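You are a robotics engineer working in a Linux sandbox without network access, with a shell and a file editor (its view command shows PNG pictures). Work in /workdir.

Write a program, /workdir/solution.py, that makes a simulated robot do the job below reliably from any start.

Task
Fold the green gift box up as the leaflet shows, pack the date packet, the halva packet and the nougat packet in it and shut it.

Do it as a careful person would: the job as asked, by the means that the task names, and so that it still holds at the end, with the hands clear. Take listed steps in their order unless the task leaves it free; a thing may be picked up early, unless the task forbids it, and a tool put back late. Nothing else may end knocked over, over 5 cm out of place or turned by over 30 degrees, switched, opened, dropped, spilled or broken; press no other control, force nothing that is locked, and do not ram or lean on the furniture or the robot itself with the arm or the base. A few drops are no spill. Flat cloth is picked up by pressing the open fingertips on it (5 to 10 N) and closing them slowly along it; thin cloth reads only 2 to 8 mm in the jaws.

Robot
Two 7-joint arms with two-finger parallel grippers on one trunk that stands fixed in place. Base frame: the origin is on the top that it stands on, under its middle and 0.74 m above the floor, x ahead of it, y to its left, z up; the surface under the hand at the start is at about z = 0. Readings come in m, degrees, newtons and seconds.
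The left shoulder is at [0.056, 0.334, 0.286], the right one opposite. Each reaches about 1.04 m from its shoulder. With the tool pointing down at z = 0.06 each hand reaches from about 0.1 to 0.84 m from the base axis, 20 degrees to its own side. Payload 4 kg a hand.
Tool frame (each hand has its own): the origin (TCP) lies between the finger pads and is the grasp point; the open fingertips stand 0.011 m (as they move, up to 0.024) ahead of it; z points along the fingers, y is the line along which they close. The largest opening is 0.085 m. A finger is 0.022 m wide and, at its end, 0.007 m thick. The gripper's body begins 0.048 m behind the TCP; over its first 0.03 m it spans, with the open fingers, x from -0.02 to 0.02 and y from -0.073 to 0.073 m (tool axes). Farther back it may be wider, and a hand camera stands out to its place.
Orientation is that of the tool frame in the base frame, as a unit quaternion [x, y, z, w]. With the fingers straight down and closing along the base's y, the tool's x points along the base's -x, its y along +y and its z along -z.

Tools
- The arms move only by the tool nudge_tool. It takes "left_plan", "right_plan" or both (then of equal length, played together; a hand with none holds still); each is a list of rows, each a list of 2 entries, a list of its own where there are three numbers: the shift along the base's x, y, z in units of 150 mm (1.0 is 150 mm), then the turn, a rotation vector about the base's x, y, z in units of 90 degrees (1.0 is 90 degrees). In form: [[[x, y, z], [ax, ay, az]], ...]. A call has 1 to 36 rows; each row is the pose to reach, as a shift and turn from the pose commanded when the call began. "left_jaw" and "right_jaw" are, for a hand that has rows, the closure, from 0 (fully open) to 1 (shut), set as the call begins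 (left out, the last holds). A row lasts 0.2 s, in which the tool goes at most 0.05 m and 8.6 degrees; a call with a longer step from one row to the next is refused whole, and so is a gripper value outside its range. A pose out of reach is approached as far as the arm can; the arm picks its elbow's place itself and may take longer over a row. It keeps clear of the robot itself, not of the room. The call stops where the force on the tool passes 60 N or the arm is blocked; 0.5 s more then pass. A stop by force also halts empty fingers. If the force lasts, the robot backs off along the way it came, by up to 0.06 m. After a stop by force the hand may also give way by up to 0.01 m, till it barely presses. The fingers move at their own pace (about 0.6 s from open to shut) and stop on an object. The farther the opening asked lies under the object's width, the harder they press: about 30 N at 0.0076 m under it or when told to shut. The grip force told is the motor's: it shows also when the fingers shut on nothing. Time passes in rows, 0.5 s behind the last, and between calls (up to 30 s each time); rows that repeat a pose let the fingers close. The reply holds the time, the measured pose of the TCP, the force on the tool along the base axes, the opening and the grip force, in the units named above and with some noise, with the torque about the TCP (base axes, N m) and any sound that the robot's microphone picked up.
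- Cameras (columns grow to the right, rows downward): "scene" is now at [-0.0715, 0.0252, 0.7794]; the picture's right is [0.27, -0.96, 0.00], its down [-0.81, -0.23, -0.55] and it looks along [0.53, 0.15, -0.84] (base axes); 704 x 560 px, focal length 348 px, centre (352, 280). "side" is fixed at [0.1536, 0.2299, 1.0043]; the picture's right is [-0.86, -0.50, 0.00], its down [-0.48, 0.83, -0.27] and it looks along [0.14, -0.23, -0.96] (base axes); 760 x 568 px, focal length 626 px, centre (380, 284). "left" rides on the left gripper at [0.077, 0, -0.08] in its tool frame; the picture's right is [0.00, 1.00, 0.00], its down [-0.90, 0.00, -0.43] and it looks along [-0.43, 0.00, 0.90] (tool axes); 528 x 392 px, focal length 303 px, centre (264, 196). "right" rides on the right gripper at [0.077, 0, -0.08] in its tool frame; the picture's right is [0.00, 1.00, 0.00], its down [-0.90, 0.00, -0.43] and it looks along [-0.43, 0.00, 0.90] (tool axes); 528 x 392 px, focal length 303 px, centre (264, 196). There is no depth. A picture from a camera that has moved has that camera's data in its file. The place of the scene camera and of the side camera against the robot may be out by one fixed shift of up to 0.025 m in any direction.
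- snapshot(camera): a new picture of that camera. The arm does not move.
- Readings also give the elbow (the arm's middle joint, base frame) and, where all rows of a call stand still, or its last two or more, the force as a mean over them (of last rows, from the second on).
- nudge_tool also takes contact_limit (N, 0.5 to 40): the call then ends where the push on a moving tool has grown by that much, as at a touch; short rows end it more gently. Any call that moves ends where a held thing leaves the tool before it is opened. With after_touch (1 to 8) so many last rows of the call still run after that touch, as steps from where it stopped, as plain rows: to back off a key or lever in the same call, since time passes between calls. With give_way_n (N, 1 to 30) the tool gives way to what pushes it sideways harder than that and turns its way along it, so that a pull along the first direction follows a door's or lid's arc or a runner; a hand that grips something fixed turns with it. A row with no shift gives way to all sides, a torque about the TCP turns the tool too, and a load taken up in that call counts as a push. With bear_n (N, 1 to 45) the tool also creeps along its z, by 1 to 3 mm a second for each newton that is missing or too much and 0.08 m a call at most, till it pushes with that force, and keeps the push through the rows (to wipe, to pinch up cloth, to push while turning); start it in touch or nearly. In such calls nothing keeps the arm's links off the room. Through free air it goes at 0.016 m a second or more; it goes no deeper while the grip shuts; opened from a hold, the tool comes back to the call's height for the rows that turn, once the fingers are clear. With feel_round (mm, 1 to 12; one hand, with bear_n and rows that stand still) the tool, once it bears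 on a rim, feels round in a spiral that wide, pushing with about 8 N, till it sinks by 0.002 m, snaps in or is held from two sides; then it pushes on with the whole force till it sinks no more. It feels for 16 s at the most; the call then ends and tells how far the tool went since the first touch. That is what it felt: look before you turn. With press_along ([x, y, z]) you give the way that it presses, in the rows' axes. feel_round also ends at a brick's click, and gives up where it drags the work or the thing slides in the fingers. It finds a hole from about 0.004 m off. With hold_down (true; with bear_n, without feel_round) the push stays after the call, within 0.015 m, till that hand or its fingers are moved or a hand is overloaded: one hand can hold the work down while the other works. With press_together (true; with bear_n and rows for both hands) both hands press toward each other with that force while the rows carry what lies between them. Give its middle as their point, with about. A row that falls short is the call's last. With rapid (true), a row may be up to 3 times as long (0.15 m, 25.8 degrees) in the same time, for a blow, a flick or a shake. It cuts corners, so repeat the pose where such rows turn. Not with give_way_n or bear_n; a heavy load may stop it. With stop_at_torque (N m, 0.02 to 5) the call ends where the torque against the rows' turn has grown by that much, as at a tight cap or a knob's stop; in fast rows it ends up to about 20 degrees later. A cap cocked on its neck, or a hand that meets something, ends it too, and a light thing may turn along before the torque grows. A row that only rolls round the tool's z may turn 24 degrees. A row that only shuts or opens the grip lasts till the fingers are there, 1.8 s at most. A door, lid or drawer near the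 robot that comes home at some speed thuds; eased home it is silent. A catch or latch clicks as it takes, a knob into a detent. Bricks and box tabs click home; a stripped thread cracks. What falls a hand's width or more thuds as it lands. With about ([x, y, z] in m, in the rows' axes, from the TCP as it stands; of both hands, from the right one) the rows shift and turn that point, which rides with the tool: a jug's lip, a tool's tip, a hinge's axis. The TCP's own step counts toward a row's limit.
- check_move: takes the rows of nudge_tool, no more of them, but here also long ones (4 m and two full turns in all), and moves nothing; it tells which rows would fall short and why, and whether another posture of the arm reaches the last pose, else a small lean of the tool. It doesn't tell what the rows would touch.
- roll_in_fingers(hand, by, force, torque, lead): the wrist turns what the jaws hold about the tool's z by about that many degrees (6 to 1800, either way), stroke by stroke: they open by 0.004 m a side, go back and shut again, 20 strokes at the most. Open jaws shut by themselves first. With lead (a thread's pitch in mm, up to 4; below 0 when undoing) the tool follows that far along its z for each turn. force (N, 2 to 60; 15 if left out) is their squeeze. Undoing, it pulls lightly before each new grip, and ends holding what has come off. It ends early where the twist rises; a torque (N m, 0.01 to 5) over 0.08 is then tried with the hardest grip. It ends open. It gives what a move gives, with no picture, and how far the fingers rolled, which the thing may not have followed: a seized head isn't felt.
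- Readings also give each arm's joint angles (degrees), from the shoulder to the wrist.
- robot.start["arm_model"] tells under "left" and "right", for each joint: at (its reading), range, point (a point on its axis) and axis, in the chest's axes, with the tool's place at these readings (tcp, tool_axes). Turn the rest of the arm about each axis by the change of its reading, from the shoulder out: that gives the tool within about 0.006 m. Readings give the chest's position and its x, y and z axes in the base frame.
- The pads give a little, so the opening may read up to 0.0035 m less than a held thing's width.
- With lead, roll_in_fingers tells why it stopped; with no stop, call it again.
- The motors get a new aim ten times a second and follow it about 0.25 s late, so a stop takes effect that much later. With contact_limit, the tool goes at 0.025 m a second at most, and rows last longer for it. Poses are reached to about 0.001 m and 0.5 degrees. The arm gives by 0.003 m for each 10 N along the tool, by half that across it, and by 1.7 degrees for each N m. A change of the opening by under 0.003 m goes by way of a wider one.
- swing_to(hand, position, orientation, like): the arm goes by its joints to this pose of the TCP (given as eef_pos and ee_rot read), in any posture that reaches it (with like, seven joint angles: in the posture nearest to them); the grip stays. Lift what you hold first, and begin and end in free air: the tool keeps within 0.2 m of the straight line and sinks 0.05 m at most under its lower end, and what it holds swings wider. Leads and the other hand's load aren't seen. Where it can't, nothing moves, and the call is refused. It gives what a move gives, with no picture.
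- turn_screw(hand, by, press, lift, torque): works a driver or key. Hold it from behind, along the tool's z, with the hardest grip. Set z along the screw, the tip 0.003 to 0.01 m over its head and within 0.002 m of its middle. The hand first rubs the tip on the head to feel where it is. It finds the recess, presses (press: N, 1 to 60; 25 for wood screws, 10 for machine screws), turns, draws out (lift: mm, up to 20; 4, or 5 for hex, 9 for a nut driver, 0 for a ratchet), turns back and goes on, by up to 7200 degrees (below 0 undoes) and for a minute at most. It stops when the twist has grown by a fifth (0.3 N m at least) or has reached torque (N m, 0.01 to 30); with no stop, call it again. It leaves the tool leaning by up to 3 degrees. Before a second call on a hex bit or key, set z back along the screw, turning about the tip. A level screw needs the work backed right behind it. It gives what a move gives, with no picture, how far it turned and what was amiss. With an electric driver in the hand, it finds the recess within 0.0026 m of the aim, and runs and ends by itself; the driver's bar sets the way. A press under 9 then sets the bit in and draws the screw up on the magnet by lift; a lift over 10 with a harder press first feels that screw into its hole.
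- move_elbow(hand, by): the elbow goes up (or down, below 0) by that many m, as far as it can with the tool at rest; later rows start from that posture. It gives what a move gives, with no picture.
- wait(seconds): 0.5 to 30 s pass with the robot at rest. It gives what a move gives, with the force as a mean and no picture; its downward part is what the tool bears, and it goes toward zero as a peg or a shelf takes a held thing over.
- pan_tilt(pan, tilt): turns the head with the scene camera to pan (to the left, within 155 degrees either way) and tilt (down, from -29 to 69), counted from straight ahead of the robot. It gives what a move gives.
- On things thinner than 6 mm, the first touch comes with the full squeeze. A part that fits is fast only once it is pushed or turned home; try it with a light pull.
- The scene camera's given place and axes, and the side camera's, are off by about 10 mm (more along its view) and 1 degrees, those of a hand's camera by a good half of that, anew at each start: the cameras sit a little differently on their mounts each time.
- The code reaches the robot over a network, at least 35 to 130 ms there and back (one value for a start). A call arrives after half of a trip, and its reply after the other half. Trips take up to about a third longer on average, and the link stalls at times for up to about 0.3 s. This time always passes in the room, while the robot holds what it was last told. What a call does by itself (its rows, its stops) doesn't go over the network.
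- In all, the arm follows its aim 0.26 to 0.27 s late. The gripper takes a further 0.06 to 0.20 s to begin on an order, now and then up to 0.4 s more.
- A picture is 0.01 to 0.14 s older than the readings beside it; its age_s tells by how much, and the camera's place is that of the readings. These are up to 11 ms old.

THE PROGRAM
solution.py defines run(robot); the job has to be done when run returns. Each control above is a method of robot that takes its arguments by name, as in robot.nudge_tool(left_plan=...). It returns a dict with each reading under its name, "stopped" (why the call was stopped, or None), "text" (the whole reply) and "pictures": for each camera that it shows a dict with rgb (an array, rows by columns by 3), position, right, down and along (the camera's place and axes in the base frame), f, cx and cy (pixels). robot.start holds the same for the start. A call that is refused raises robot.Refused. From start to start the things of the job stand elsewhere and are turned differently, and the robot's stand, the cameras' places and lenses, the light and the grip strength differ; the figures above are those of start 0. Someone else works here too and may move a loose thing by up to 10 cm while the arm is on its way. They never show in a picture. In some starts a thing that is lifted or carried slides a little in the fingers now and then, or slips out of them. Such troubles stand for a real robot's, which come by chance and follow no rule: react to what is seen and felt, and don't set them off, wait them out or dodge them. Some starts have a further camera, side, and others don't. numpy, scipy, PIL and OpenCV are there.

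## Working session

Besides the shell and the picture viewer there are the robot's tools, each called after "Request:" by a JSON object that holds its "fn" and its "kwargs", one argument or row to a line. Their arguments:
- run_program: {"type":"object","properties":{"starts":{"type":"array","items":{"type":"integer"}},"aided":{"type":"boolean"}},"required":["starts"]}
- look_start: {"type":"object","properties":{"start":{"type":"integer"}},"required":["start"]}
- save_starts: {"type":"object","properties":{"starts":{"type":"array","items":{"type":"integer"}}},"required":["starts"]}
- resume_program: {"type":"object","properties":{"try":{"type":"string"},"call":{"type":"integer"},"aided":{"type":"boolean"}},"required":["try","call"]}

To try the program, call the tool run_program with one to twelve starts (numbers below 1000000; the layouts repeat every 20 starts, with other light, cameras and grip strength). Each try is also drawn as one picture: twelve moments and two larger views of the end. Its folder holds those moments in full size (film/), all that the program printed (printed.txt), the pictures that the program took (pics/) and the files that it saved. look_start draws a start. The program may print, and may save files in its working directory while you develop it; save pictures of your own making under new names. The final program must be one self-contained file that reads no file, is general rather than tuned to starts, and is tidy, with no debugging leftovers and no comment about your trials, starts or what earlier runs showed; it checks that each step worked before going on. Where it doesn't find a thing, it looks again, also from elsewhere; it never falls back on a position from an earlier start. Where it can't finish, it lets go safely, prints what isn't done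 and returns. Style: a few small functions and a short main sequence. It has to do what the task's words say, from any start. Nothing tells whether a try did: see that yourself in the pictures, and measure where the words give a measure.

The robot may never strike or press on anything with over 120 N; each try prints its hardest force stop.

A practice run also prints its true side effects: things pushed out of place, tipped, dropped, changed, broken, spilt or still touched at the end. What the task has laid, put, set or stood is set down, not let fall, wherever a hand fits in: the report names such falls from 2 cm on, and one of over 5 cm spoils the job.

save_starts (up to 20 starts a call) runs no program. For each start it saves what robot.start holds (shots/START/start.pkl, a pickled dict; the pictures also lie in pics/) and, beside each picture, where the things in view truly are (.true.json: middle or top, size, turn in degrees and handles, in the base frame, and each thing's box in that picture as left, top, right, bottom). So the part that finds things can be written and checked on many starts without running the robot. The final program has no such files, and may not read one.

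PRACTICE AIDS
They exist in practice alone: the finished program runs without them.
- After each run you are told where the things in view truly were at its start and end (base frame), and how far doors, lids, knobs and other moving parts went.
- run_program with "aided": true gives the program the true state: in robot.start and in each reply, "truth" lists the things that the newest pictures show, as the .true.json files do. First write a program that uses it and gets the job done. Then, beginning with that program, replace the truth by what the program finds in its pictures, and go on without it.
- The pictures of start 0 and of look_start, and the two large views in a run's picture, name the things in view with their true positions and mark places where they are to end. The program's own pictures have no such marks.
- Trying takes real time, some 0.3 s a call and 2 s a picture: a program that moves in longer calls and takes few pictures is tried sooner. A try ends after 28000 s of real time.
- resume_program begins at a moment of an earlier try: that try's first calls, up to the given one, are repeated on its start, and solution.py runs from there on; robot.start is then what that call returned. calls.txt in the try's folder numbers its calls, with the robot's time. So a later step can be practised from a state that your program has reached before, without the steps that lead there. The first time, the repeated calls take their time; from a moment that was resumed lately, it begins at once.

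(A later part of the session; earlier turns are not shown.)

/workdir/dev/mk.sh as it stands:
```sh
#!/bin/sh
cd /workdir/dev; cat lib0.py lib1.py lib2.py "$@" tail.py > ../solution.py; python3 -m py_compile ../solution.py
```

```bash
cd /workdir/src; ls -la; cat mk.sh; wc -l [a-h]_*.py
```

```text
total 208
drwxr-xr-x  2 agent agent  4096 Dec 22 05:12 .
drwxr-xr-x 11 agent agent  4096 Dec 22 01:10 ..
-rw-r--r--  1 agent agent  4204 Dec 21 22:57 a_geometry.py
-rw-r--r--  1 agent agent  6384 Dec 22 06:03 b_vision.py
-rw-r--r--  1 agent agent  3650 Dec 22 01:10 c_packets.py
-rw-r--r--  1 agent agent 21982 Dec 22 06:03 d_steps.py
-rw-r--r--  1 agent agent  7020 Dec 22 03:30 e_arms.py
-rw-r--r--  1 agent agent 12370 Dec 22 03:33 f_plan.py
-rw-r--r--  1 agent agent 12784 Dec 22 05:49 g_job.py
-rw-r--r--  1 agent agent   740 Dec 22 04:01 h_main.py
-rw-r--r--  1 agent agent  1152 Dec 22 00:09 lv.py
-rwxr-xr-x  1 agent agent   102 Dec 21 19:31 mk.sh
-rw-r--r--  1 agent agent   659 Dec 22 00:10 res.py
-rw-r--r--  1 agent agent   693 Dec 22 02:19 t_7.py
-rw-r--r--  1 agent agent   900 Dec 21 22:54 t_dbg.py
-rw-r--r--  1 agent agent  1389 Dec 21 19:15 t_fit.py
-rw-r--r--  1 agent agent  2087 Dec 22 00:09 t_lib.py
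-rw-r--r--  1 agent agent   762 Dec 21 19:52 t_ov.py
-rw-r--r--  1 agent agent   586 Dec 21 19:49 t_ov2.py
-rw-r--r--  1 agent agent  1211 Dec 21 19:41 t_pk.py
-rw-r--r--  1 agent agent  1828 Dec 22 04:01 t_plan.py
-rw-r--r--  1 agent agent  1629 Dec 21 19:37 t_prep.py
-rw-r--r--  1 agent agent  2473 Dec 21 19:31 t_reach.py
-rw-r--r--  1 agent agent  1325 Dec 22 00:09 t_side.py
-rw-r--r--  1 agent agent  1166 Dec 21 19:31 x1.py
-rw-r--r--  1 agent agent    65 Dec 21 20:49 x2.py
-rw-r--r--  1 agent agent  1124 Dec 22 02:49 x3.py
-rw-r--r--  1 agent agent   300 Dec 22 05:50 x4.py
-rw-r--r--  1 agent agent 29436 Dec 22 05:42 x_res.py
-rw-r--r--  1 agent agent  5430 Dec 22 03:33 z_dev.py
#!/bin/sh
cd /workdir/src; cat [a-h]_*.py "$@" > ../solution.py; python3 -m py_compile ../solution.py
  119 a_geometry.py
  124 b_vision.py
   68 c_packets.py
  417 d_steps.py
  148 e_arms.py
  246 f_plan.py
  249 g_job.py
   17 h_main.py
 1388 total
```

```bash
cd /workdir/src; cat a_geometry.py b_vision.py
```

```text
"""Fold the green gift box, pack the three packets in it and shut it.

Lengths are in mm, angles in degrees and poses are 4 x 4 matrices. The box frame has its origin under
the middle of the box's floor, x toward the lid, y to the left and z up.
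"""
import itertools
import re
from contextlib import suppress
from functools import partial
from typing import NamedTuple

import cv2
import numpy as np
from scipy import ndimage
from scipy.optimize import least_squares
from scipy.spatial.transform import Rotation


class Trouble(Exception):
    """A step did not work."""


# ---------------------------------------------------------------- geometry

def sin(angle):
    return np.sin(np.radians(angle))


def cos(angle):
    return np.cos(np.radians(angle))


def shift(x=0, y=0, z=0):
    pose = np.eye(4)
    pose[:3, 3] = x, y, z
    return pose


def spin(x=0, y=0, z=0):
    pose = np.eye(4)
    pose[:3, :3] = Rotation.from_rotvec(np.radians([x, y, z])).as_matrix()
    return pose


def frame(x, y, yaw):
    return shift(x, y) @ spin(z=yaw)


def place_of(pose):
    return np.array([pose[0, 3], pose[1, 3], np.degrees(np.arctan2(pose[1, 0], pose[0, 0]))])


def apply(pose, points):
    return np.asarray(points, float) @ pose[:3, :3].T + pose[:3, 3]


def difference(start, end):
    """The shift and the rotation vector that take one pose to another."""
    return end[:3, 3] - start[:3, 3], np.degrees(Rotation.from_matrix(end[:3, :3] @ start[:3, :3].T).as_rotvec())


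def between(start, end, part):
    way, turn = difference(start, end)
    return shift(*(start[:3, 3] + part * way)) @ spin(*(part * turn)) @ shift(*-start[:3, 3]) @ start


MIRROR = np.diag([1.0, -1.0, 1.0, 1.0])
SIGN = {'left': 1, 'right': -1}
OTHER = {'left': 'right', 'right': 'left'}


# ---------------------------------------------------------------- the things

def symmetric(half):
    return half + [(x, -y) for x, y in reversed(half)]


def box_panels():
    """Each panel of the blank: its parent, a point on its crease, the crease's axis and its outline."""
    panels = {
        'floor': (None, (0, 0), (0, 0), symmetric([(-59, 98), (59, 98)])),
        'front': ('floor', (-59, 0), (0, 1), symmetric([(-116.5, 95), (-59, 95)])),
        'back': ('floor', (59, 0), (0, -1), symmetric([(59, 95), (117, 95)])),
        'lid': ('back', (117, 0), (0, -1), symmetric([(117, 87), (231.5, 87)])),
        'flap': ('lid', (231.5, 0), (0, -1), symmetric([(231.5, 82), (262, 82), (276.6, 76), (282.5, 62)]))}
    ear = [(114.5, 95), (112, 125), (98, 149), (66, 149), (62, 145), (62, 95)]
    for side, sign in SIGN.items():
        for name, parent, crease, outline in (
                ('front ear', 'front', 95, [(-x, y) for x, y in ear]),
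                ('back ear', 'back', 95, ear),
                ('outer', 'floor', 98, [(-60, 98), (-60, 156), (60, 156), (60, 98)]),
                ('top', f'{side} outer', 156, [(-56, 156), (-56, 163), (56, 163), (56, 156)]),
                ('inner', f'{side} top', 163, [(-56, 163), (-53, 218.5), (53, 218.5), (56, 163)]),
                ('wing', 'lid', 87, [(120, 87), (123, 100), (135, 115), (167, 135), (207, 135), (223, 87)])):
            panels[f'{side} {name}'] = (parent, (0, sign * crease), (sign, 0), [(x, sign * y) for x, y in outline])
    return panels


PANELS = box_panels()


def panel_poses(folds):
    """Each panel's pose in the box frame, with the creases at the angles in folds."""
    poses = {None: np.eye(4)}
    for name, (parent, point, axis, _) in PANELS.items():
        turn = spin(*np.multiply(axis, folds.get(name, 0)))
        poses[name] = poses[parent] @ shift(*point, 1.5) @ turn @ shift(-point[0], -point[1], -1.5)
    del poses[None]
    return poses


def along_outline(corners, spacing):
    """Points along a polygon's sides, clear of its corners, and the direction of the side at each."""
    points, directions = [], []
    for a, b in zip(corners, np.roll(corners, -1, axis=0)):
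        count = max(1, int(np.linalg.norm(b - a) / spacing))
        points += [a + (b - a) * (k + 0.5) / count for k in range(count)]
        directions += [(b - a) / np.linalg.norm(b - a)] * count
    return np.array(points), np.array(directions)


# ---------------------------------------------------------------- seeing

CELL = 4
TABLE = np.stack(np.meshgrid(np.arange(-80, 800, CELL), np.arange(-520, 800, CELL), indexing='ij'), -1)


class View:
    """A picture and where it was taken from."""

    def __init__(self, picture, camera, mount):
        self.camera = camera
        self.rgb = cv2.GaussianBlur(picture['rgb'].astype(np.float32), (0, 0), 0.6)
        self.focus, self.centre = picture['f'], np.array([picture['cx'], picture['cy']]) - 0.5
        self.nominal = np.eye(4)
        self.nominal[:3] = np.c_[picture['right'], picture['down'], picture['along'], np.multiply(picture['position'], 1000)]
        self.remount(mount)

    def remount(self, mount):
        self.pose = self.nominal @ shift(*mount[:3]) @ spin(*mount[3:])

    def project(self, points):
        local = apply(np.linalg.inv(self.pose), points)
        return self.centre + self.focus * local[..., :2] / np.maximum(local[..., 2:], 1)

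    def sample(self, pixels):
        return cv2.remap(self.rgb, pixels.astype(np.float32), None, cv2.INTER_LINEAR)

    def from_above(self, grid, height):
        return self.sample(self.project(np.dstack([grid, np.full(grid.shape[:2], height)])))


def greenness(rgb):
    """1 for the box's green, -1 for anything else and 0 where it is too dark to tell."""
    red, green, blue = np.moveaxis(rgb, -1, 0)
    is_green = (green - red > 0.1 * (green + red) + 3) & (green > 1.08 * blue)
    return np.where(is_green, 1, np.where(green > 55, -1, 0)).astype(np.float32)


def faces_seen(view, box, folds):
    """The corners, in the box frame, of that face of each panel which is turned to the camera."""
    eye = apply(np.linalg.inv(box), view.pose[:3, 3])
    faces = {}
    for name, pose in panel_poses(folds).items():
        height = 3 * (apply(np.linalg.inv(pose), eye)[2] > 0)
        faces[name] = apply(pose, [(x, y, height) for x, y in PANELS[name][3]])
    return faces


def silhouette(view, box, folds):
    mask = np.zeros(view.rgb.shape[:2], np.uint8)
    for corners in faces_seen(view, box, folds).values():
        cv2.fillPoly(mask, [np.round(view.project(apply(box, corners)) * 16).astype(np.int32)], 1, shift=4)
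    return mask


def search_box(view, box, folds, turns):
    """The pose, among the given turns and all shifts, at which the box covers the picture's green best. Its floor may be hidden."""
    pixels = view.project(np.dstack([TABLE, np.full(TABLE.shape[:2], 3)])).astype(np.float32)
    green = greenness(view.sample(pixels))
    around = np.stack(np.meshgrid(*[np.arange(-320, 321, CELL)] * 2, indexing='ij'), -1)
    middle = (len(around) // 2,) * 2
    best = -np.inf
    for turn in turns:
        turned = box @ spin(z=turn)
        shape, floor = np.zeros((2, *around.shape[:2]), np.uint8)
        for name, corners in faces_seen(view, turned, folds).items():
            eye, corners = view.pose[:3, 3], apply(turned, corners)
            shadow = eye + (corners - eye) * (eye[2] - 3) / (eye[2] - corners[:, 2:]) - box[:3, 3]
            for mask in (shape, floor) if name == 'floor' else (shape,):
                cv2.fillPoly(mask, [np.round(shadow[:, 1::-1] / CELL + middle).astype(np.int32)], 1)
        pattern = 2.0 * shape - floor - cv2.dilate(shape, np.ones((11, 11)))
        score = cv2.filter2D(green, -1, pattern, borderType=cv2.BORDER_CONSTANT)
        if score.max() > best:
            best = score.max()
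            found = frame(*TABLE[np.unravel_index(score.argmax(), score.shape)], place_of(turned)[2])
    return found


def box_edges(view, box, folds, reach):
    """Points on the box's firm outline, the pixels at which the picture shows them, and the outline's normals."""
    loose = ('ear', 'lid', 'wing', 'flap') if 'back' in folds else ('front ear',) if folds else ()
    loose += tuple(name for name, angle in folds.items() if angle < 80)
    sides = [along_outline(corners, 4) for name, corners in faces_seen(view, box, folds).items() if not name.endswith(loose)]
    points, directions = (np.vstack(part) for part in zip(*sides))
    pixels = view.project(apply(box, points))
    normals = (view.project(apply(box, points + directions)) - pixels) @ [[0, 1], [-1, 0]]
    normals /= np.linalg.norm(normals, axis=1, keepdims=True)
    steps = np.arange(-reach, reach + 0.1, 0.5)
    lines = (pixels[:, None] + normals[:, None] * steps[:, None]).astype(np.float32)
    covered = cv2.remap(silhouette(view, box, folds), lines, None, cv2.INTER_NEAREST)
    flip = covered[:, -1] == 1
    normals[flip], lines[flip], covered[flip] = -normals[flip], lines[flip, ::-1], covered[flip, ::-1]
    colours = view.sample(lines)
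    good = (covered == (steps < 0))[:, abs(steps) > 1.6].all(axis=1)
    good &= (greenness(colours[:, 0]) > 0) & (greenness(colours[:, -1]) < 0)
    level = (colours[..., 1] - colours[..., 0])[good]
    level = (level - level[:, -1:]) / np.maximum(level[:, :1] - level[:, -1:], 1)
    offsets = np.clip(3 * level - 1, 0, 1).sum(axis=1) * 0.5 - reach - 0.25
    return points[good], pixels[good] + normals[good] * offsets[:, None], normals[good]


def fit_box(views, guesses, folds, mounts=()):
    """The box's pose from its outline in the views, and how many points fit. Also corrects the given cameras' mounts."""
    values = np.concatenate([place_of(guesses[-1]), *(mounts[camera] for camera in mounts)])
    doubt = np.concatenate([[1e4] * 3, *([15] * 3 + [1] * 3 if camera == 'scene' else [5] * 3 + [0.6] * 3 for camera in mounts)])

    def misfit(values, edges):
        for camera, mount in zip(mounts, values[3:].reshape(-1, 6)):
            mounts[camera] = mount
            for view in views:
                if view.camera == camera:
                    view.remount(mount)
        gaps = [((view.project(apply(frame(*values[:3]), points)) - pixels) * normals).sum(axis=1)
                for view, (points, pixels, normals) in zip(views, edges)]
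        return np.concatenate(gaps + [values / doubt])

    for reach, slack in ((9, 3), (6, 1), (4, 0.4), (4, 0.4)):
        edges = [box_edges(view, guess, folds, reach) for view, guess in zip(views, guesses)]
        values = least_squares(misfit, values, args=(edges,), loss='cauchy', f_scale=slack, x_scale='jac').x
        gaps = misfit(values, edges)
        guesses = [frame(*values[:3])] * len(views)
    return guesses[0], np.sum(abs(gaps) < 1)
```

```bash
cd /workdir/src; cat c_packets.py d_steps.py
```

```text
class Packet(NamedTuple):
    """A packet's name, its size as it lies, how its shades differ from the table's, and how high the fingertips stay on it."""
    name: str
    size: tuple
    contrast: tuple
    grip_height: float
    pose: np.ndarray = None


PACKETS = (Packet('date', (85, 45, 22), (-0.5, 0.7, 0.55), 4),
           Packet('halva', (70, 45, 20), (0.18, 0.05, 0.17), 4),
           Packet('nougat', (80, 34, 20), (-0.05, 0.6, -0.42), 9))
GLARE = np.array([0.4, -0.1, -0.25])


def shades(rgb):
    """Brightness, redness and yellowness, on a scale at which the light only adds to them."""
    red, green, blue = np.moveaxis(np.log(rgb + 4), -1, 0)
    return np.stack([green, 3 * (red - green), 3 * (green - blue)], -1)


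def rectangle(length, width, height=0):
    return np.array([(x, y, height) for x, y in symmetric([(-length / 2, width / 2), (length / 2, width / 2)])])


def packet_scores(view, packet, centres, yaw, gap):
    """How well the packet's rim shows in the picture if it lies at each of the centres; 1 at best."""
    points, directions = along_outline(apply(spin(z=yaw), rectangle(*packet.size))[:, :2], 3.5 * gap)
    outward, rim = directions @ [[0, 1], [-1, 0]], centres[:, None] + points
    hidden = ((view.pose[:2, 3] - rim) * outward).sum(axis=2) < 0
    inside = view.sample(view.project(np.dstack([rim - gap * outward, np.full(hidden.shape, packet.size[2])])))
    outside = view.sample(view.project(np.dstack([rim + gap * outward, packet.size[2] * hidden])))
    likeness = []
    for wanted in (np.array(packet.contrast), 0.45 * np.array(packet.contrast) + 0.55 * GLARE):
        contrast = (shades(inside) - shades(outside)) / (wanted @ wanted)
        likeness.append(np.tanh(1.5 * contrast @ wanted) / (1 + (np.cross(contrast, wanted) ** 2).sum(axis=2)))
    return np.maximum(likeness[0], 0.8 * likeness[1]).mean(axis=1)


def search_packet(view, packet, centres):
    """The best score for the packet near any of the centres, and the packet with that pose."""
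    yaws, best = np.arange(0, 180, 12), 0
    for gap, spread in ((4, 1.5), (2.5, 0.5), (1.5, 0)):
        scores = np.array([packet_scores(view, packet, centres, yaw, gap) for yaw in yaws])
        turn, index = np.unravel_index(scores.argmax(), scores.shape)
        best, pose = max(best, scores.max()), frame(*centres[index], yaws[turn])
        centres = centres[index] + spread * np.array(list(itertools.product(range(-5, 6), repeat=2)))
        yaws = yaws[turn] + 2 * spread * np.arange(-4, 5)
    return best, packet._replace(pose=pose)


def around(pose, reach, spacing=4):
    return pose[:2, 3] + np.array(list(itertools.product(range(-reach, reach + 1, spacing), repeat=2)))


def bare_table(view, box):
    """The cells of TABLE that are under the flat blank, or around it and not cut off by an edge in the picture."""
    fine, coarse = (cv2.GaussianBlur(shades(view.rgb) * (1, 0.5, 0.5), (0, 0), blur) for blur in (1, 1.8))
    pixels = view.project(np.dstack([TABLE, np.zeros(TABLE.shape[:2])])).astype(np.float32)
    edges = cv2.remap(cv2.dilate(np.linalg.norm(fine - coarse, axis=2), np.ones((2, 2))), pixels, None, cv2.INTER_LINEAR)
    blank = ndimage.binary_dilation(cv2.remap(silhouette(view, box, {}), pixels, None, cv2.INTER_NEAREST), iterations=3)
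    smooth = ndimage.binary_opening((edges < 0.013) & ~blank, np.ones((4, 4)))
    regions = ndimage.label(smooth)[0]
    labels, contact = np.unique(regions[ndimage.binary_dilation(blank, iterations=3)], return_counts=True)
    things = ~blank & ~np.isin(regions, labels[(labels > 0) & (contact > 20)])
    return ~ndimage.binary_opening(things, np.ones((4, 4)))


# ---------------------------------------------------------------- the hand's ways, in the box frame

SHUT = 4
HIGH = 245


class Move(NamedTuple):
    """One hand's way: its poses, its opening, the longest step of a row, and a wait or a lasting push at the end."""
    hand: str
    path: list
    opening: float = None
    step: float = 45
    wait: float = 0
    push: float = 0


def mirrored(moves):
    return [move._replace(hand=OTHER[move.hand], path=[MIRROR @ pose @ MIRROR for pose in move.path]) for move in moves]


def tool(yaw=0, lean_x=0, lean_y=0):
    """The hand pointing down, turned by yaw, with its body leaning toward x and y."""
    return spin(-lean_y, lean_x) @ spin(z=yaw) @ spin(y=180)


def finger_length(opening):
    """How far the fingertips stand ahead of the TCP."""
    return np.sqrt(57.5 ** 2 - (opening / 2 - 5.5) ** 2) - 33.1


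def at(point, attitude, opening=0, x=0, y=0):
    """The pose that has the spot (x, y) at the level of the fingertips on the point."""
    return shift(*point) @ attitude @ shift(-x, -y, -finger_length(opening))


def over(pose):
    return shift(z=max(0, HIGH - pose[2, 3])) @ pose


def press_floor(point, attitude, force):
    pose = at((*point, 5), attitude)
    return [Move('left', [over(pose), shift(z=25) @ pose], SHUT), Move('left', [pose], push=force)], [Move('left', [over(pose)])]


def pinch_wall(x):
    pose = at((x, 94.5, 32), tool())
    clear = shift(z=90) @ pose
    grip = [Move('left', [over(clear), clear, pose], 30), Move('left', [pose] * 4, 2), Move('left', [shift(z=-1) @ pose])]
    return grip, [Move('left', [pose] * 2, 26), Move('left', [over(clear)])]


def press_rim():
    """Two fingertips bear on the outer edge of the side's top, clear of the lid and its wing."""
    pose = at((0, 92.5, 64), tool(270, 0, 22), 50, x=-11)
    clear = pose @ shift(z=-25)
    return [Move('left', [over(clear), clear], 50), Move('left', [pose], push=12)], [Move('left', [clear, over(clear)])]


class Crease:
    """Poses for two fingertips side by side at a flat panel's crease. Here x points from the panel across the crease."""

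    def __init__(self, origin, length, opening, yaw):
        self.origin, self.length, self.opening, self.yaw = origin, length, opening, yaw

    def tips(self, first, second=None, lean=0):
        """The fingertips' leading edges at these (x, z)."""
        first, second = np.array(first), np.array(first if second is None else second)
        twist, tilt = np.degrees(np.arcsin((first - second) / (self.opening + 7)))
        x, z = (first + second) / 2
        attitude = spin(z=-twist) @ spin(x=tilt) @ tool(self.yaw, -lean)
        return self.origin @ at((x, 0, z), attitude, self.opening, x=-11 * cos(self.yaw))

    @staticmethod
    def face(angle, radius, gap=1.5):
        """A point on the underside of the panel when it is raised by that angle."""
        return -radius * cos(angle) - gap * sin(angle), 1.5 + radius * sin(angle) - gap * cos(angle)

    def get_under(self, hand, press, rise, aside=0):
        """One fingertip rubs the edge upward, the other slips under it, then the first follows."""
        near, far, inside = -self.length - 5, -self.length - 14, press - self.length
        start = self.tips((near, 8), (far, 8))
        yield Move(hand, [shift(y=aside) @ over(start), shift(z=70) @ start, start], self.opening)
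        low = -0.5
        yield Move(hand, [self.tips(*pair) for pair in (
            ((near, low), (far, low)), ((inside, low), (near, low)), ((inside, rise), (near, low)),
            ((inside, rise), (inside, low)), ((near + 2, rise), (inside + 1, low)),
            ((near + 2, low), (inside + 1, low)), ((inside, low), (inside, low)))], step=8)

    def carry(self, angle, up, press, lean):
        """The panel's edge rests on the fingers' flanks, that far up from their tips."""
        x = -self.length * cos(angle) + up * sin(lean) + press * cos(lean)
        return self.tips((x, self.length * sin(angle) - up * cos(lean) + press * sin(lean) / 2), lean=lean)

    def overfold(self, hand, angle, lean, last_lean):
        """Holds the wall far over, so that it springs back to upright."""
        yield Move(hand, [self.tips(self.face(a, 45), lean=lean) for a in (110, 130, 150, angle)], step=15, wait=10)
        back = zip((150, 130, 110, 90, 70), np.interp((0, 0, 1, 2, 4), (0, 4), (lean, last_lean)))
        yield Move(hand, [self.tips(self.face(a, 45), lean=b) for a, b in back], step=30)

    def stride(self, angle, start, end, lean):
        """The fingertips step down the panel one after the other."""
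        old, new = ([self.face(angle, radius, gap) for gap in (1.5, 11.5)] for radius in (start, end))
        pairs = (old[0], old[1]), (old[0], new[1]), (old[0], new[0]), (old[1], new[0]), (new[1], new[0]), (new[0], new[0])
        return [self.tips(*pair, lean) for pair in pairs]


def raise_front():
    crease = Crease(frame(-59, 0, 0), 57.5, 85, 0)
    yield from crease.get_under('right', 6, 7, -130)
    rising = ((12, 6, 7, 4), (18, 6, 7, 8), (25, 6, 6, 12), (35, 6, 5, 15), (45, 10, 4, 15), (55, 14, 3, 15))
    upright = [crease.tips(crease.face(angle, 45), lean=20) for angle in (75, 92)]
    yield Move('right', [crease.carry(*stage) for stage in rising] + upright, step=8)
    yield from crease.overfold('right', 161, 20, 22)
    yield Move('right', [crease.tips((-35, 80)), shift(y=-130) @ over(crease.tips((-35, 80)))])


def raise_back():
    """Lifts wall and lid by the far edge. The hand then turns its camera away from the lid and goes down to the wall."""
    origin = frame(59, 0, 180)
    crease = Crease(origin, 223.5, 85, 180)
    yield from crease.get_under('left', 5, 14)
    rising = ((7, 14, 5, 5), (12, 14, 5, 10), (18, 14, 5, 15), (25, 15, 5, 17), (35, 17, 4, 18), (45, 20, 3, 18), (55, 22, 2, 18), (68, 22, 1, 18))
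    yield Move('left', [crease.carry(*stage) for stage in rising], step=20)
    x, z = crease.face(75, 198.5)
    yield Move('left', [Crease(origin, 0, 0, 180).tips((x, z), lean=20)], SHUT)
    turning = [origin @ at((x - 10, 0, z + 3), tool(yaw, -20)) for yaw in (240, 300, 360)]
    crease, upright = Crease(origin, 0, 85, 0), crease.face(88, 187.5)
    yield Move('left', turning + [Crease(origin, 0, 0, 0).tips(upright, lean=25)])
    yield Move('left', [crease.tips(upright, lean=25)] * 3, 85)
    down = crease.stride(88, 187.5, 155, 25) + [crease.tips(crease.face(90, 76), lean=25)] + crease.stride(90, 76, 45, 25)
    yield Move('left', down, step=25)
    yield from crease.overfold('left', 175, 25, 45)
    away = at((240, 0, 130), tool(180, 20))
    yield Move('left', [at((139, 0, 40), tool(180, 45)), away, over(away)])


def fold_ears():
    """The shut fingers sweep each ear far into the box and let it spring back to square."""
    def behind(end, angle, z, lean_x=0, lean_y=0, radius=40):
        yaw = 0.9 * lean_y
        gap = 1.5 + 11 * abs(cos(angle - end * yaw)) + 7 * abs(sin(angle - end * yaw))
        point = end * (59 - radius * sin(angle) + gap * cos(angle)), 95 + radius * cos(angle) + gap * sin(angle), z
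        return at(point, tool(yaw, lean_x, lean_y))

    start = at((-108, 122, 14), tool(0, -4))
    yield Move('left', [over(start), start], SHUT)
    sweep = ((0, 14, -4), (25, 18, -5), (50, 24, -5), (75, 31, -3), (95, 35, 0), (115, 30, 4), (135, 24, 8), (156, 18, 8))
    yield Move('left', [behind(-1, *stage) for stage in sweep], step=20, wait=3)
    back = ((135, 16, 8, 3), (115, 14, 8, 10), (95, 13, 8, 15), (65, 13, 8, 15), (55, 90, 8, 15))
    yield Move('left', [behind(-1, *stage) for stage in back], step=30)
    yield Move('left', [at(point, tool(38, 5, 42)) for point in ((20, 185, 80), (112, 175, 50), (112, 132, 24))])
    sweep = ((-25, 22, 5, 42, 47), (0, 20, 5, 42, 46), (25, 20, 4, 38, 44), (50, 23, 0, 30, 42), (75, 30, -3, 18),
             (95, 35, -5, 8), (115, 30, -8, 3), (135, 24, -8), (160, 18, -8))
    yield Move('left', [behind(1, *stage) for stage in sweep], step=20, wait=3)
    back = ((135, 16, -6), (115, 14, -6, 6), (95, 13, -6, 15), (70, 13, -6, 22))
    away = at((20, 140, 90), tool(20, -10, 20))
    yield Move('left', [behind(1, *stage) for stage in back] + [away, over(at((10, 150, 90), tool(30, 0, 10)))], step=30)


def square_walls():
    """Two fingertips draw the tops of the ears down and together, which stands the front and back walls upright."""
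    attitude = tool(90, 0, 5)
    start = at((0, 93, 70), attitude, 68)
    yield Move('left', [over(start), start], 68)
    for opening, z in ((68, 59), (58, 56.5), (48, 55)):
        yield Move('left', [at((0, 93, z), attitude, opening)] * 2, opening, step=10, wait=15 * (opening == 48))
    yield Move('left', [over(at((0, 93, 55), attitude, 48))])


SIDE_CREASE = Crease(frame(0, 98, -90), 123, 56, 180)


def rolled(angle, radius):
    """A point (x, z) on the inner wall when it is rolled by that angle over the upright outer wall."""
    return (1 + 7 * sin(angle / 2) + radius * sin(angle) - 1.5 * cos(angle),
            59.5 + 7 * cos(angle / 2) + radius * cos(angle) + 1.5 * sin(angle))


def astride_side(point, lean, opening, finger):
    """One finger inside the side and one outside. The tip of the inner (1) or outer (-1) one is at the point (x, z)."""
    return SIDE_CREASE.origin @ at((point[0], 0, point[1]), tool(90, -lean), opening, y=-finger * opening / 2)


def raise_side():
    """Stands the side up, turns the hand astride it and starts the inner wall's roll."""
    def finger(point, turn=90):
        x = point[0] - 11 * cos(turn) - 3.5 * sin(turn)
        return SIDE_CREASE.origin @ at((x, 31.5 * cos(turn), point[1]), tool(180 - turn, -15), 56, y=-31.5)

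    yield from SIDE_CREASE.get_under('left', 5, 10)
    rising = ((8, 5, 4), (14, 5, 8), (22, 5, 12), (35, 4, 15), (50, 3, 15), (65, 2, 15))
    upright = Crease.face(80, 106)
    yield Move('left', [SIDE_CREASE.carry(angle, 10, press, lean) for angle, press, lean in rising] +
               [SIDE_CREASE.tips(upright, lean=15)], step=20)
    yield Move('left', [finger(upright, turn) for turn in (30, 60, 90)])
    yield Move('left', [finger(rolled(angle, 42)) for angle in (0, 25, 50, 75, 90, 105)], step=15)


def catch_side():
    """Stands up a side that has sprung back, creases its top anew and takes it between the fingers."""
    rising, wall = ((-49, 30), (-25, 40), (-14, 46), (-2, 50)), (-2, 50)
    way = [SIDE_CREASE.tips(*pair) for pair in (*zip(rising), (wall, (-2, 73)), (wall, (11, 73)), ((-2, 37), (11, 43)))]
    yield Move('left', [over(way[0])] + way, SIDE_CREASE.opening, step=15, wait=8)
    yield Move('left', [way[-2], shift(y=47) @ way[-2], over(way[0])], step=15)
    way = [astride_side(point, 15, 85, -1) for point in rising]
    yield Move('left', [over(way[0])] + way, 85, step=15)
    for opening, z in ((68, 48), (54, 42)):
        yield Move('left', [astride_side((-2, z), 15, opening, -1)] * 2, opening, step=10)


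def tuck_side():
    """Rolls the inner wall over the ears, strokes its tabs into their slots and presses them home."""
    for angle, radius, lean in ((125, 44, 10), (145, 46, 6), (160, 49, 2)):
        opening = (rolled(angle, radius)[0] + 1.5) / cos(lean)
        yield Move('left', [astride_side(rolled(angle, radius), lean, opening, 1)] * 2, opening, step=10)
    strokes = ((21, 88.5, [20] * 2), (15, 91.5, [26] * 3), (8.5, 94.5, [28] * 4 + [1]),
               (16, 94, [8] * 3 + [30]), (6, 94.5, [30] * 4 + [0]), (45, 94, [8] * 3 + [85]))
    for opening, y, heights in strokes:
        yield Move('left', [at((0, y, z), tool()) for z in heights], opening, step=6)
    yield Move('left', [at((0, 87, 85), tool()), at((0, 87, 66), tool())], SHUT)
    yield Move('left', [at((0, 87, 52), tool())] * 3, step=5)
    yield Move('left', [over(at((0, 87, 100), tool()))])


LEFT = np.array([0, 1.0, 0])
HINGE = np.array([64, 0, 59.3])


def lid_axes(elevation):
    """The way from the lid's hinge to its flap, and the way its inner face looks."""
    return np.array([cos(elevation), 0, sin(elevation)]), np.array([-sin(elevation), 0, cos(elevation)])


def jaws(point, body, closing, camera, opening=0, side=0):
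    """The hand with its body, its line of closing and its camera in these directions from the point.

    With side 1 or -1, the point is the tip of that finger instead of the middle between the two.
    """
    x = np.cross(closing, body)
    x *= np.sign(x @ camera) / np.linalg.norm(x)
    attitude = np.eye(4)
    attitude[:3, :3] = np.c_[x, np.cross(x, body), -body]
    return at(point, attitude, opening, y=side * np.sign(attitude[:3, 1] @ closing) * opening / 2)


def fold_wing():
    """Rolls the wing over in the jaws, then squeezes it against the lid."""
    def pinched(elevation, angle, opening=0, out=0):
        along, inward = lid_axes(elevation)
        wing = cos(angle) * LEFT + sin(angle) * inward
        body = cos(40) * wing + sin(40) * along
        point = HINGE + 66 * along + 87 * LEFT + 24 * wing + out * body
        return jaws(point, body, cos(angle) * inward - sin(angle) * LEFT, along, opening)

    def astride(elevation, angle, radius, opening, out=0, side=1):
        along, inward = lid_axes(elevation)
        body = cos(40) * LEFT + sin(40) * along
        point = HINGE + 68 * along + (87 + radius * cos(angle) + 1.5 * sin(angle)) * LEFT + out * body
        point += (radius * sin(angle) - 1.5 * cos(angle) - 7 * (angle < 85)) * inward
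        return jaws(point, body, inward, along, opening, side)

    yield Move('left', [at((80, 180, 230), tool(90)), pinched(48, 0, 60, 70), pinched(48, 0, 60)], 60)
    yield Move('left', [pinched(48, 0)] * 4, 0)
    yield Move('left', [pinched(48 - 10 * k, 128 * k) for k in np.linspace(0, 1, 10)] +
               [pinched(38 + 8 * k, 128 - 62 * k) for k in np.linspace(0, 1, 5)])
    yield Move('left', [pinched(46, 66)] * 3 + [pinched(46, 66, 0, 55), pinched(42, 30, 0, 80)], 30)
    yield Move('left', [astride(34, 66, 34, 42, 50), astride(34, 66, 34, 42)], 42)
    sweep = ((46, 66, 34), (54, 70, 35), (60, 78, 38), (60, 90, 38), (60, 105, 38))
    yield Move('left', [astride(*stage, 42) for stage in sweep], step=20)
    for angle in (120, 135, 152):
        opening = 38 * sin(angle) - 1.5 * cos(angle) - 0.5
        yield Move('left', [astride(60, angle, 38, opening)] * 2, opening, step=10, wait=8 * (angle == 152))
    for opening in (30, 62):
        yield Move('left', [astride(60, 180, 38, opening, 0, -1)] * 2, opening, step=8)
    away = [astride(elevation, 180, 20, 62, out, -1) for elevation, out in ((60, 0), (48, 0), (48, 90))]
    yield Move('left', away + [at((80, 200, 230), tool(90))], step=20)


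def fold_flap():
    """Rolls the flap over in the jaws."""
    body, closing = lid_axes(78)

    def pinched(elevation, angle, radius=26):
        flap, inward = lid_axes(elevation + angle)
        return jaws(HINGE + 114.5 * lid_axes(elevation)[0] + radius * flap - 35 * LEFT, flap, inward, LEFT)

    def astride(elevation, gap=0, out=0):
        return jaws(HINGE + 165 * lid_axes(elevation)[0] + (out - 24) * body - gap * closing - 35 * LEFT, body, closing, LEFT, 60, -1)

    yield Move('right', [astride(48, 12, 70), astride(48, 12), astride(55), astride(65), astride(74)], 60)
    for opening, gap in ((40, 1.5), (20, 1.5), (0, 0)):
        point = HINGE + 114.5 * lid_axes(74)[0] + 26 * body - gap * closing - 35 * LEFT
        yield Move('right', [jaws(point, body, closing, LEFT, opening, -1)] * 2, opening, step=5)
    yield Move('right', [pinched(74, 4)] + [pinched(74 - 52 * k, 4 + 111 * k) for k in np.linspace(0, 1, 9)] +
               [pinched(22 + 26 * k, 115 - 63 * k) for k in np.linspace(0, 1, 5)])
    yield Move('right', [pinched(48, 52)] * 3 + [pinched(48, 52, 80)], 40)


def astride_flap(elevation, tilt, opening=37, inset=None):
    """One finger on the lid and one on the flap, which it keeps bent inward."""
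    along, inward = lid_axes(elevation)
    inset = inset or opening * sin(tilt) - (opening * cos(tilt) - 2) * cos(117) / sin(117) - 1.5
    return jaws(HINGE + (114.5 - inset) * along - 1.5 * inward - 35 * LEFT, *lid_axes(elevation - tilt), LEFT, opening, -1)


def on_flap(elevation, angle, direction, opening=37, out=0):
    """One fingertip on the flap's outer face, with the hand's body in that direction."""
    (flap, inward), (body, closing) = lid_axes(elevation + angle), lid_axes(direction)
    point = HINGE + 114.5 * lid_axes(elevation)[0] + 35 * flap - 1.5 * inward - 35 * LEFT
    return jaws(point - 7 * (flap @ body > 0.1) * closing + out * body, body, closing, LEFT, opening, 1)


def swing_lid():
    """Catches the flap from above and brings the lid over the box."""
    yield Move('right', [on_flap(36, 52, 78, out=75), on_flap(36, 52, 78)], 37)
    rising = [on_flap(*stage, 78) for stage in ((48, 52), (60, 57), (72, 64), (78, 75), (78, 90))]
    yield Move('right', rising + [astride_flap(*stage) for stage in ((78, 0), (90, 6), (102, 12), (112, 17), (120, 21))], step=20)


def tuck_lid(start):
    """Steers the flap in behind the front wall, lets go of it and presses the lid down."""
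    sweep = [astride_flap(*stage) for stage in ((128, 25), (140, 31), (152, 36)) if stage[0] > start]
    yield Move('right', sweep + [astride_flap(*stage, 37, 35) for stage in ((158, 42), (163, 52), (168, 66))], step=10)
    yield Move('right', [astride_flap(168, 72, 56, 34)] * 2, 56, step=10)
    yield from press_lid()


def press_lid():
    way = [astride_flap(elevation, elevation - 96, 76, 34) for elevation in (168, 176, 183)]
    yield Move('right', way[:1] + way, 76, step=10, wait=3)
    yield Move('right', [way[0], over(way[0])], step=20)


def catch_lid(elevation):
    """Bends the flap of a lid that has sprung back with one fingertip, and takes both between the fingers."""
    tilt = np.interp(elevation, (112, 152), (17, 36))
    way = [on_flap(elevation, angle, elevation - tilt, 70, out) for angle, out in ((45, 25), (55, 0), (70, 0), (85, 0), (100, 0))]
    yield Move('right', [over(way[0])] + way, 70, step=15)
    yield Move('right', [on_flap(elevation, 108, elevation - tilt, 52)] * 2, 52, step=10)
    yield Move('right', [astride_flap(elevation, tilt)] * 2, 37, step=10)


def towing(folds):
    """How the box is held to move it: by its front wall or, while flat, in the notches between ears and wings."""
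    if folds:
        pose = at((-59, -30, 32), tool(-90))
        return [Move('right', [over(pose), pose], 26), Move('right', [pose] * 4, 0)], [Move('right', [pose] * 3 + [over(pose)], 26)]
    pose = at((123.5, 124.5, -2), tool(90))
    way = [shift(-40, 80) @ over(pose), shift(z=80) @ pose, shift(z=12) @ pose, pose, shift(-2.2, -6) @ pose]
    return [[move, *mirrored([move])] for move in (Move('left', way, 0), Move('left', way[3::-1]))]


def slide_packet(hand, side):
    """The shut fingers slide the packet that was just set down toward that side."""
    way = ((-14, 85), (-14, 8), (16.5, 8), (11, 8), (9, 85))
    poses = [at((4, side * y, z), tool()) for y, z in way]
    return [Move(hand, poses[:1] * 4, SHUT), Move(hand, poses[1:2], step=15), Move(hand, poses[2:4], step=4), Move(hand, poses[4:])]


def gather_packets(hand):
    """The shut fingertips bear on each outer packet and draw it away from the side, where a wing comes down."""
    for side, top in ((1, 25), (-1, 23)):
        way = ((52, 85), (52, top + 8), (52, top - 2), (43, top - 2), (43, 85))
        poses = [at((4, side * y, z), tool()) for y, z in way]
        yield from (Move(hand, poses[:1] * 3 + poses[1:2], SHUT), Move(hand, poses[2:4], step=3), Move(hand, poses[4:]))


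class Step(NamedTuple):
    """A step of the leaflet.

    It has the moves by which one hand holds the box, those that follow, those that follow instead when the card
    has sprung back, the creases' angles after it and the number of tabs that click.
    """
    name: str
    hold: list
    work: list
    again: list
    folds: dict
    clicks: int = 0


def step(name, holding, work, folds, side='left', again=None, clicks=0):
    """Steps are written for the left of the box; those on the right are their mirror images."""
    work = list(work)
    parts = [holding[0], work + holding[1], (again or work) + holding[1]]
    folds = {crease.format(side): angle for crease, angle in folds.items()}
    return Step(name.format(side), *(parts if side == 'left' else map(mirrored, parts)), folds, clicks)


def side_step(holding, side):
    folds = {'{} outer': 90, '{} top': 90, '{} inner': 90}
    return step('fold the {} side', holding, [*raise_side(), *tuck_side()], folds, side, [*catch_side(), *tuck_side()], 2)


def by_right(holding):
    return [mirrored(moves) for moves in holding]


ON_FLOOR = press_floor((0, 55), tool(265, 5, 12), 20)
EARS = {'{} front ear': 90, '{} back ear': 90}
FOLDING = (
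    (step('raise the front wall', press_floor((22, 0), tool(180, 12), 25), raise_front(),
          {'front': 90, 'left front ear': -29, 'right front ear': -29}),
     step('raise the back wall', by_right(press_floor((-28, 0), tool(), 28)), raise_back(),
          {'back': 85, 'lid': -37, 'left back ear': -28, 'right back ear': -28})),
    (step('fold the {} ears in', by_right(ON_FLOOR), fold_ears(), EARS),),
    (step('fold the {} ears in', by_right(ON_FLOOR), [*fold_ears(), *square_walls()], EARS, 'right'),
     side_step(by_right(ON_FLOOR), 'right')),
    (side_step(by_right(pinch_wall(0)), 'left'),),
    (step('fold the {} wing', by_right(pinch_wall(0)), fold_wing(), {'{} wing': 92}),),
    (step('fold the {} wing', by_right(pinch_wall(0)), fold_wing(), {'{} wing': 92}, 'right'),
     step('fold the flap', pinch_wall(-35), fold_flap(), {'flap': 53})))
PACKING = tuple(Step('pack', [], slide_packet(hand, sign), [], {}) for hand, sign in SIGN.items())
SHUTTING = (step('shut the lid', press_rim(), [*swing_lid(), *tuck_lid(120)], {}),)
LID_SHAPES = [{'lid': lid, 'flap': flap} for lid, flap in ((95, 90), (85, 90), (74, 90), (60, 55), (46, 55), (30, 55), (5, 55), (-37, 53))]
```

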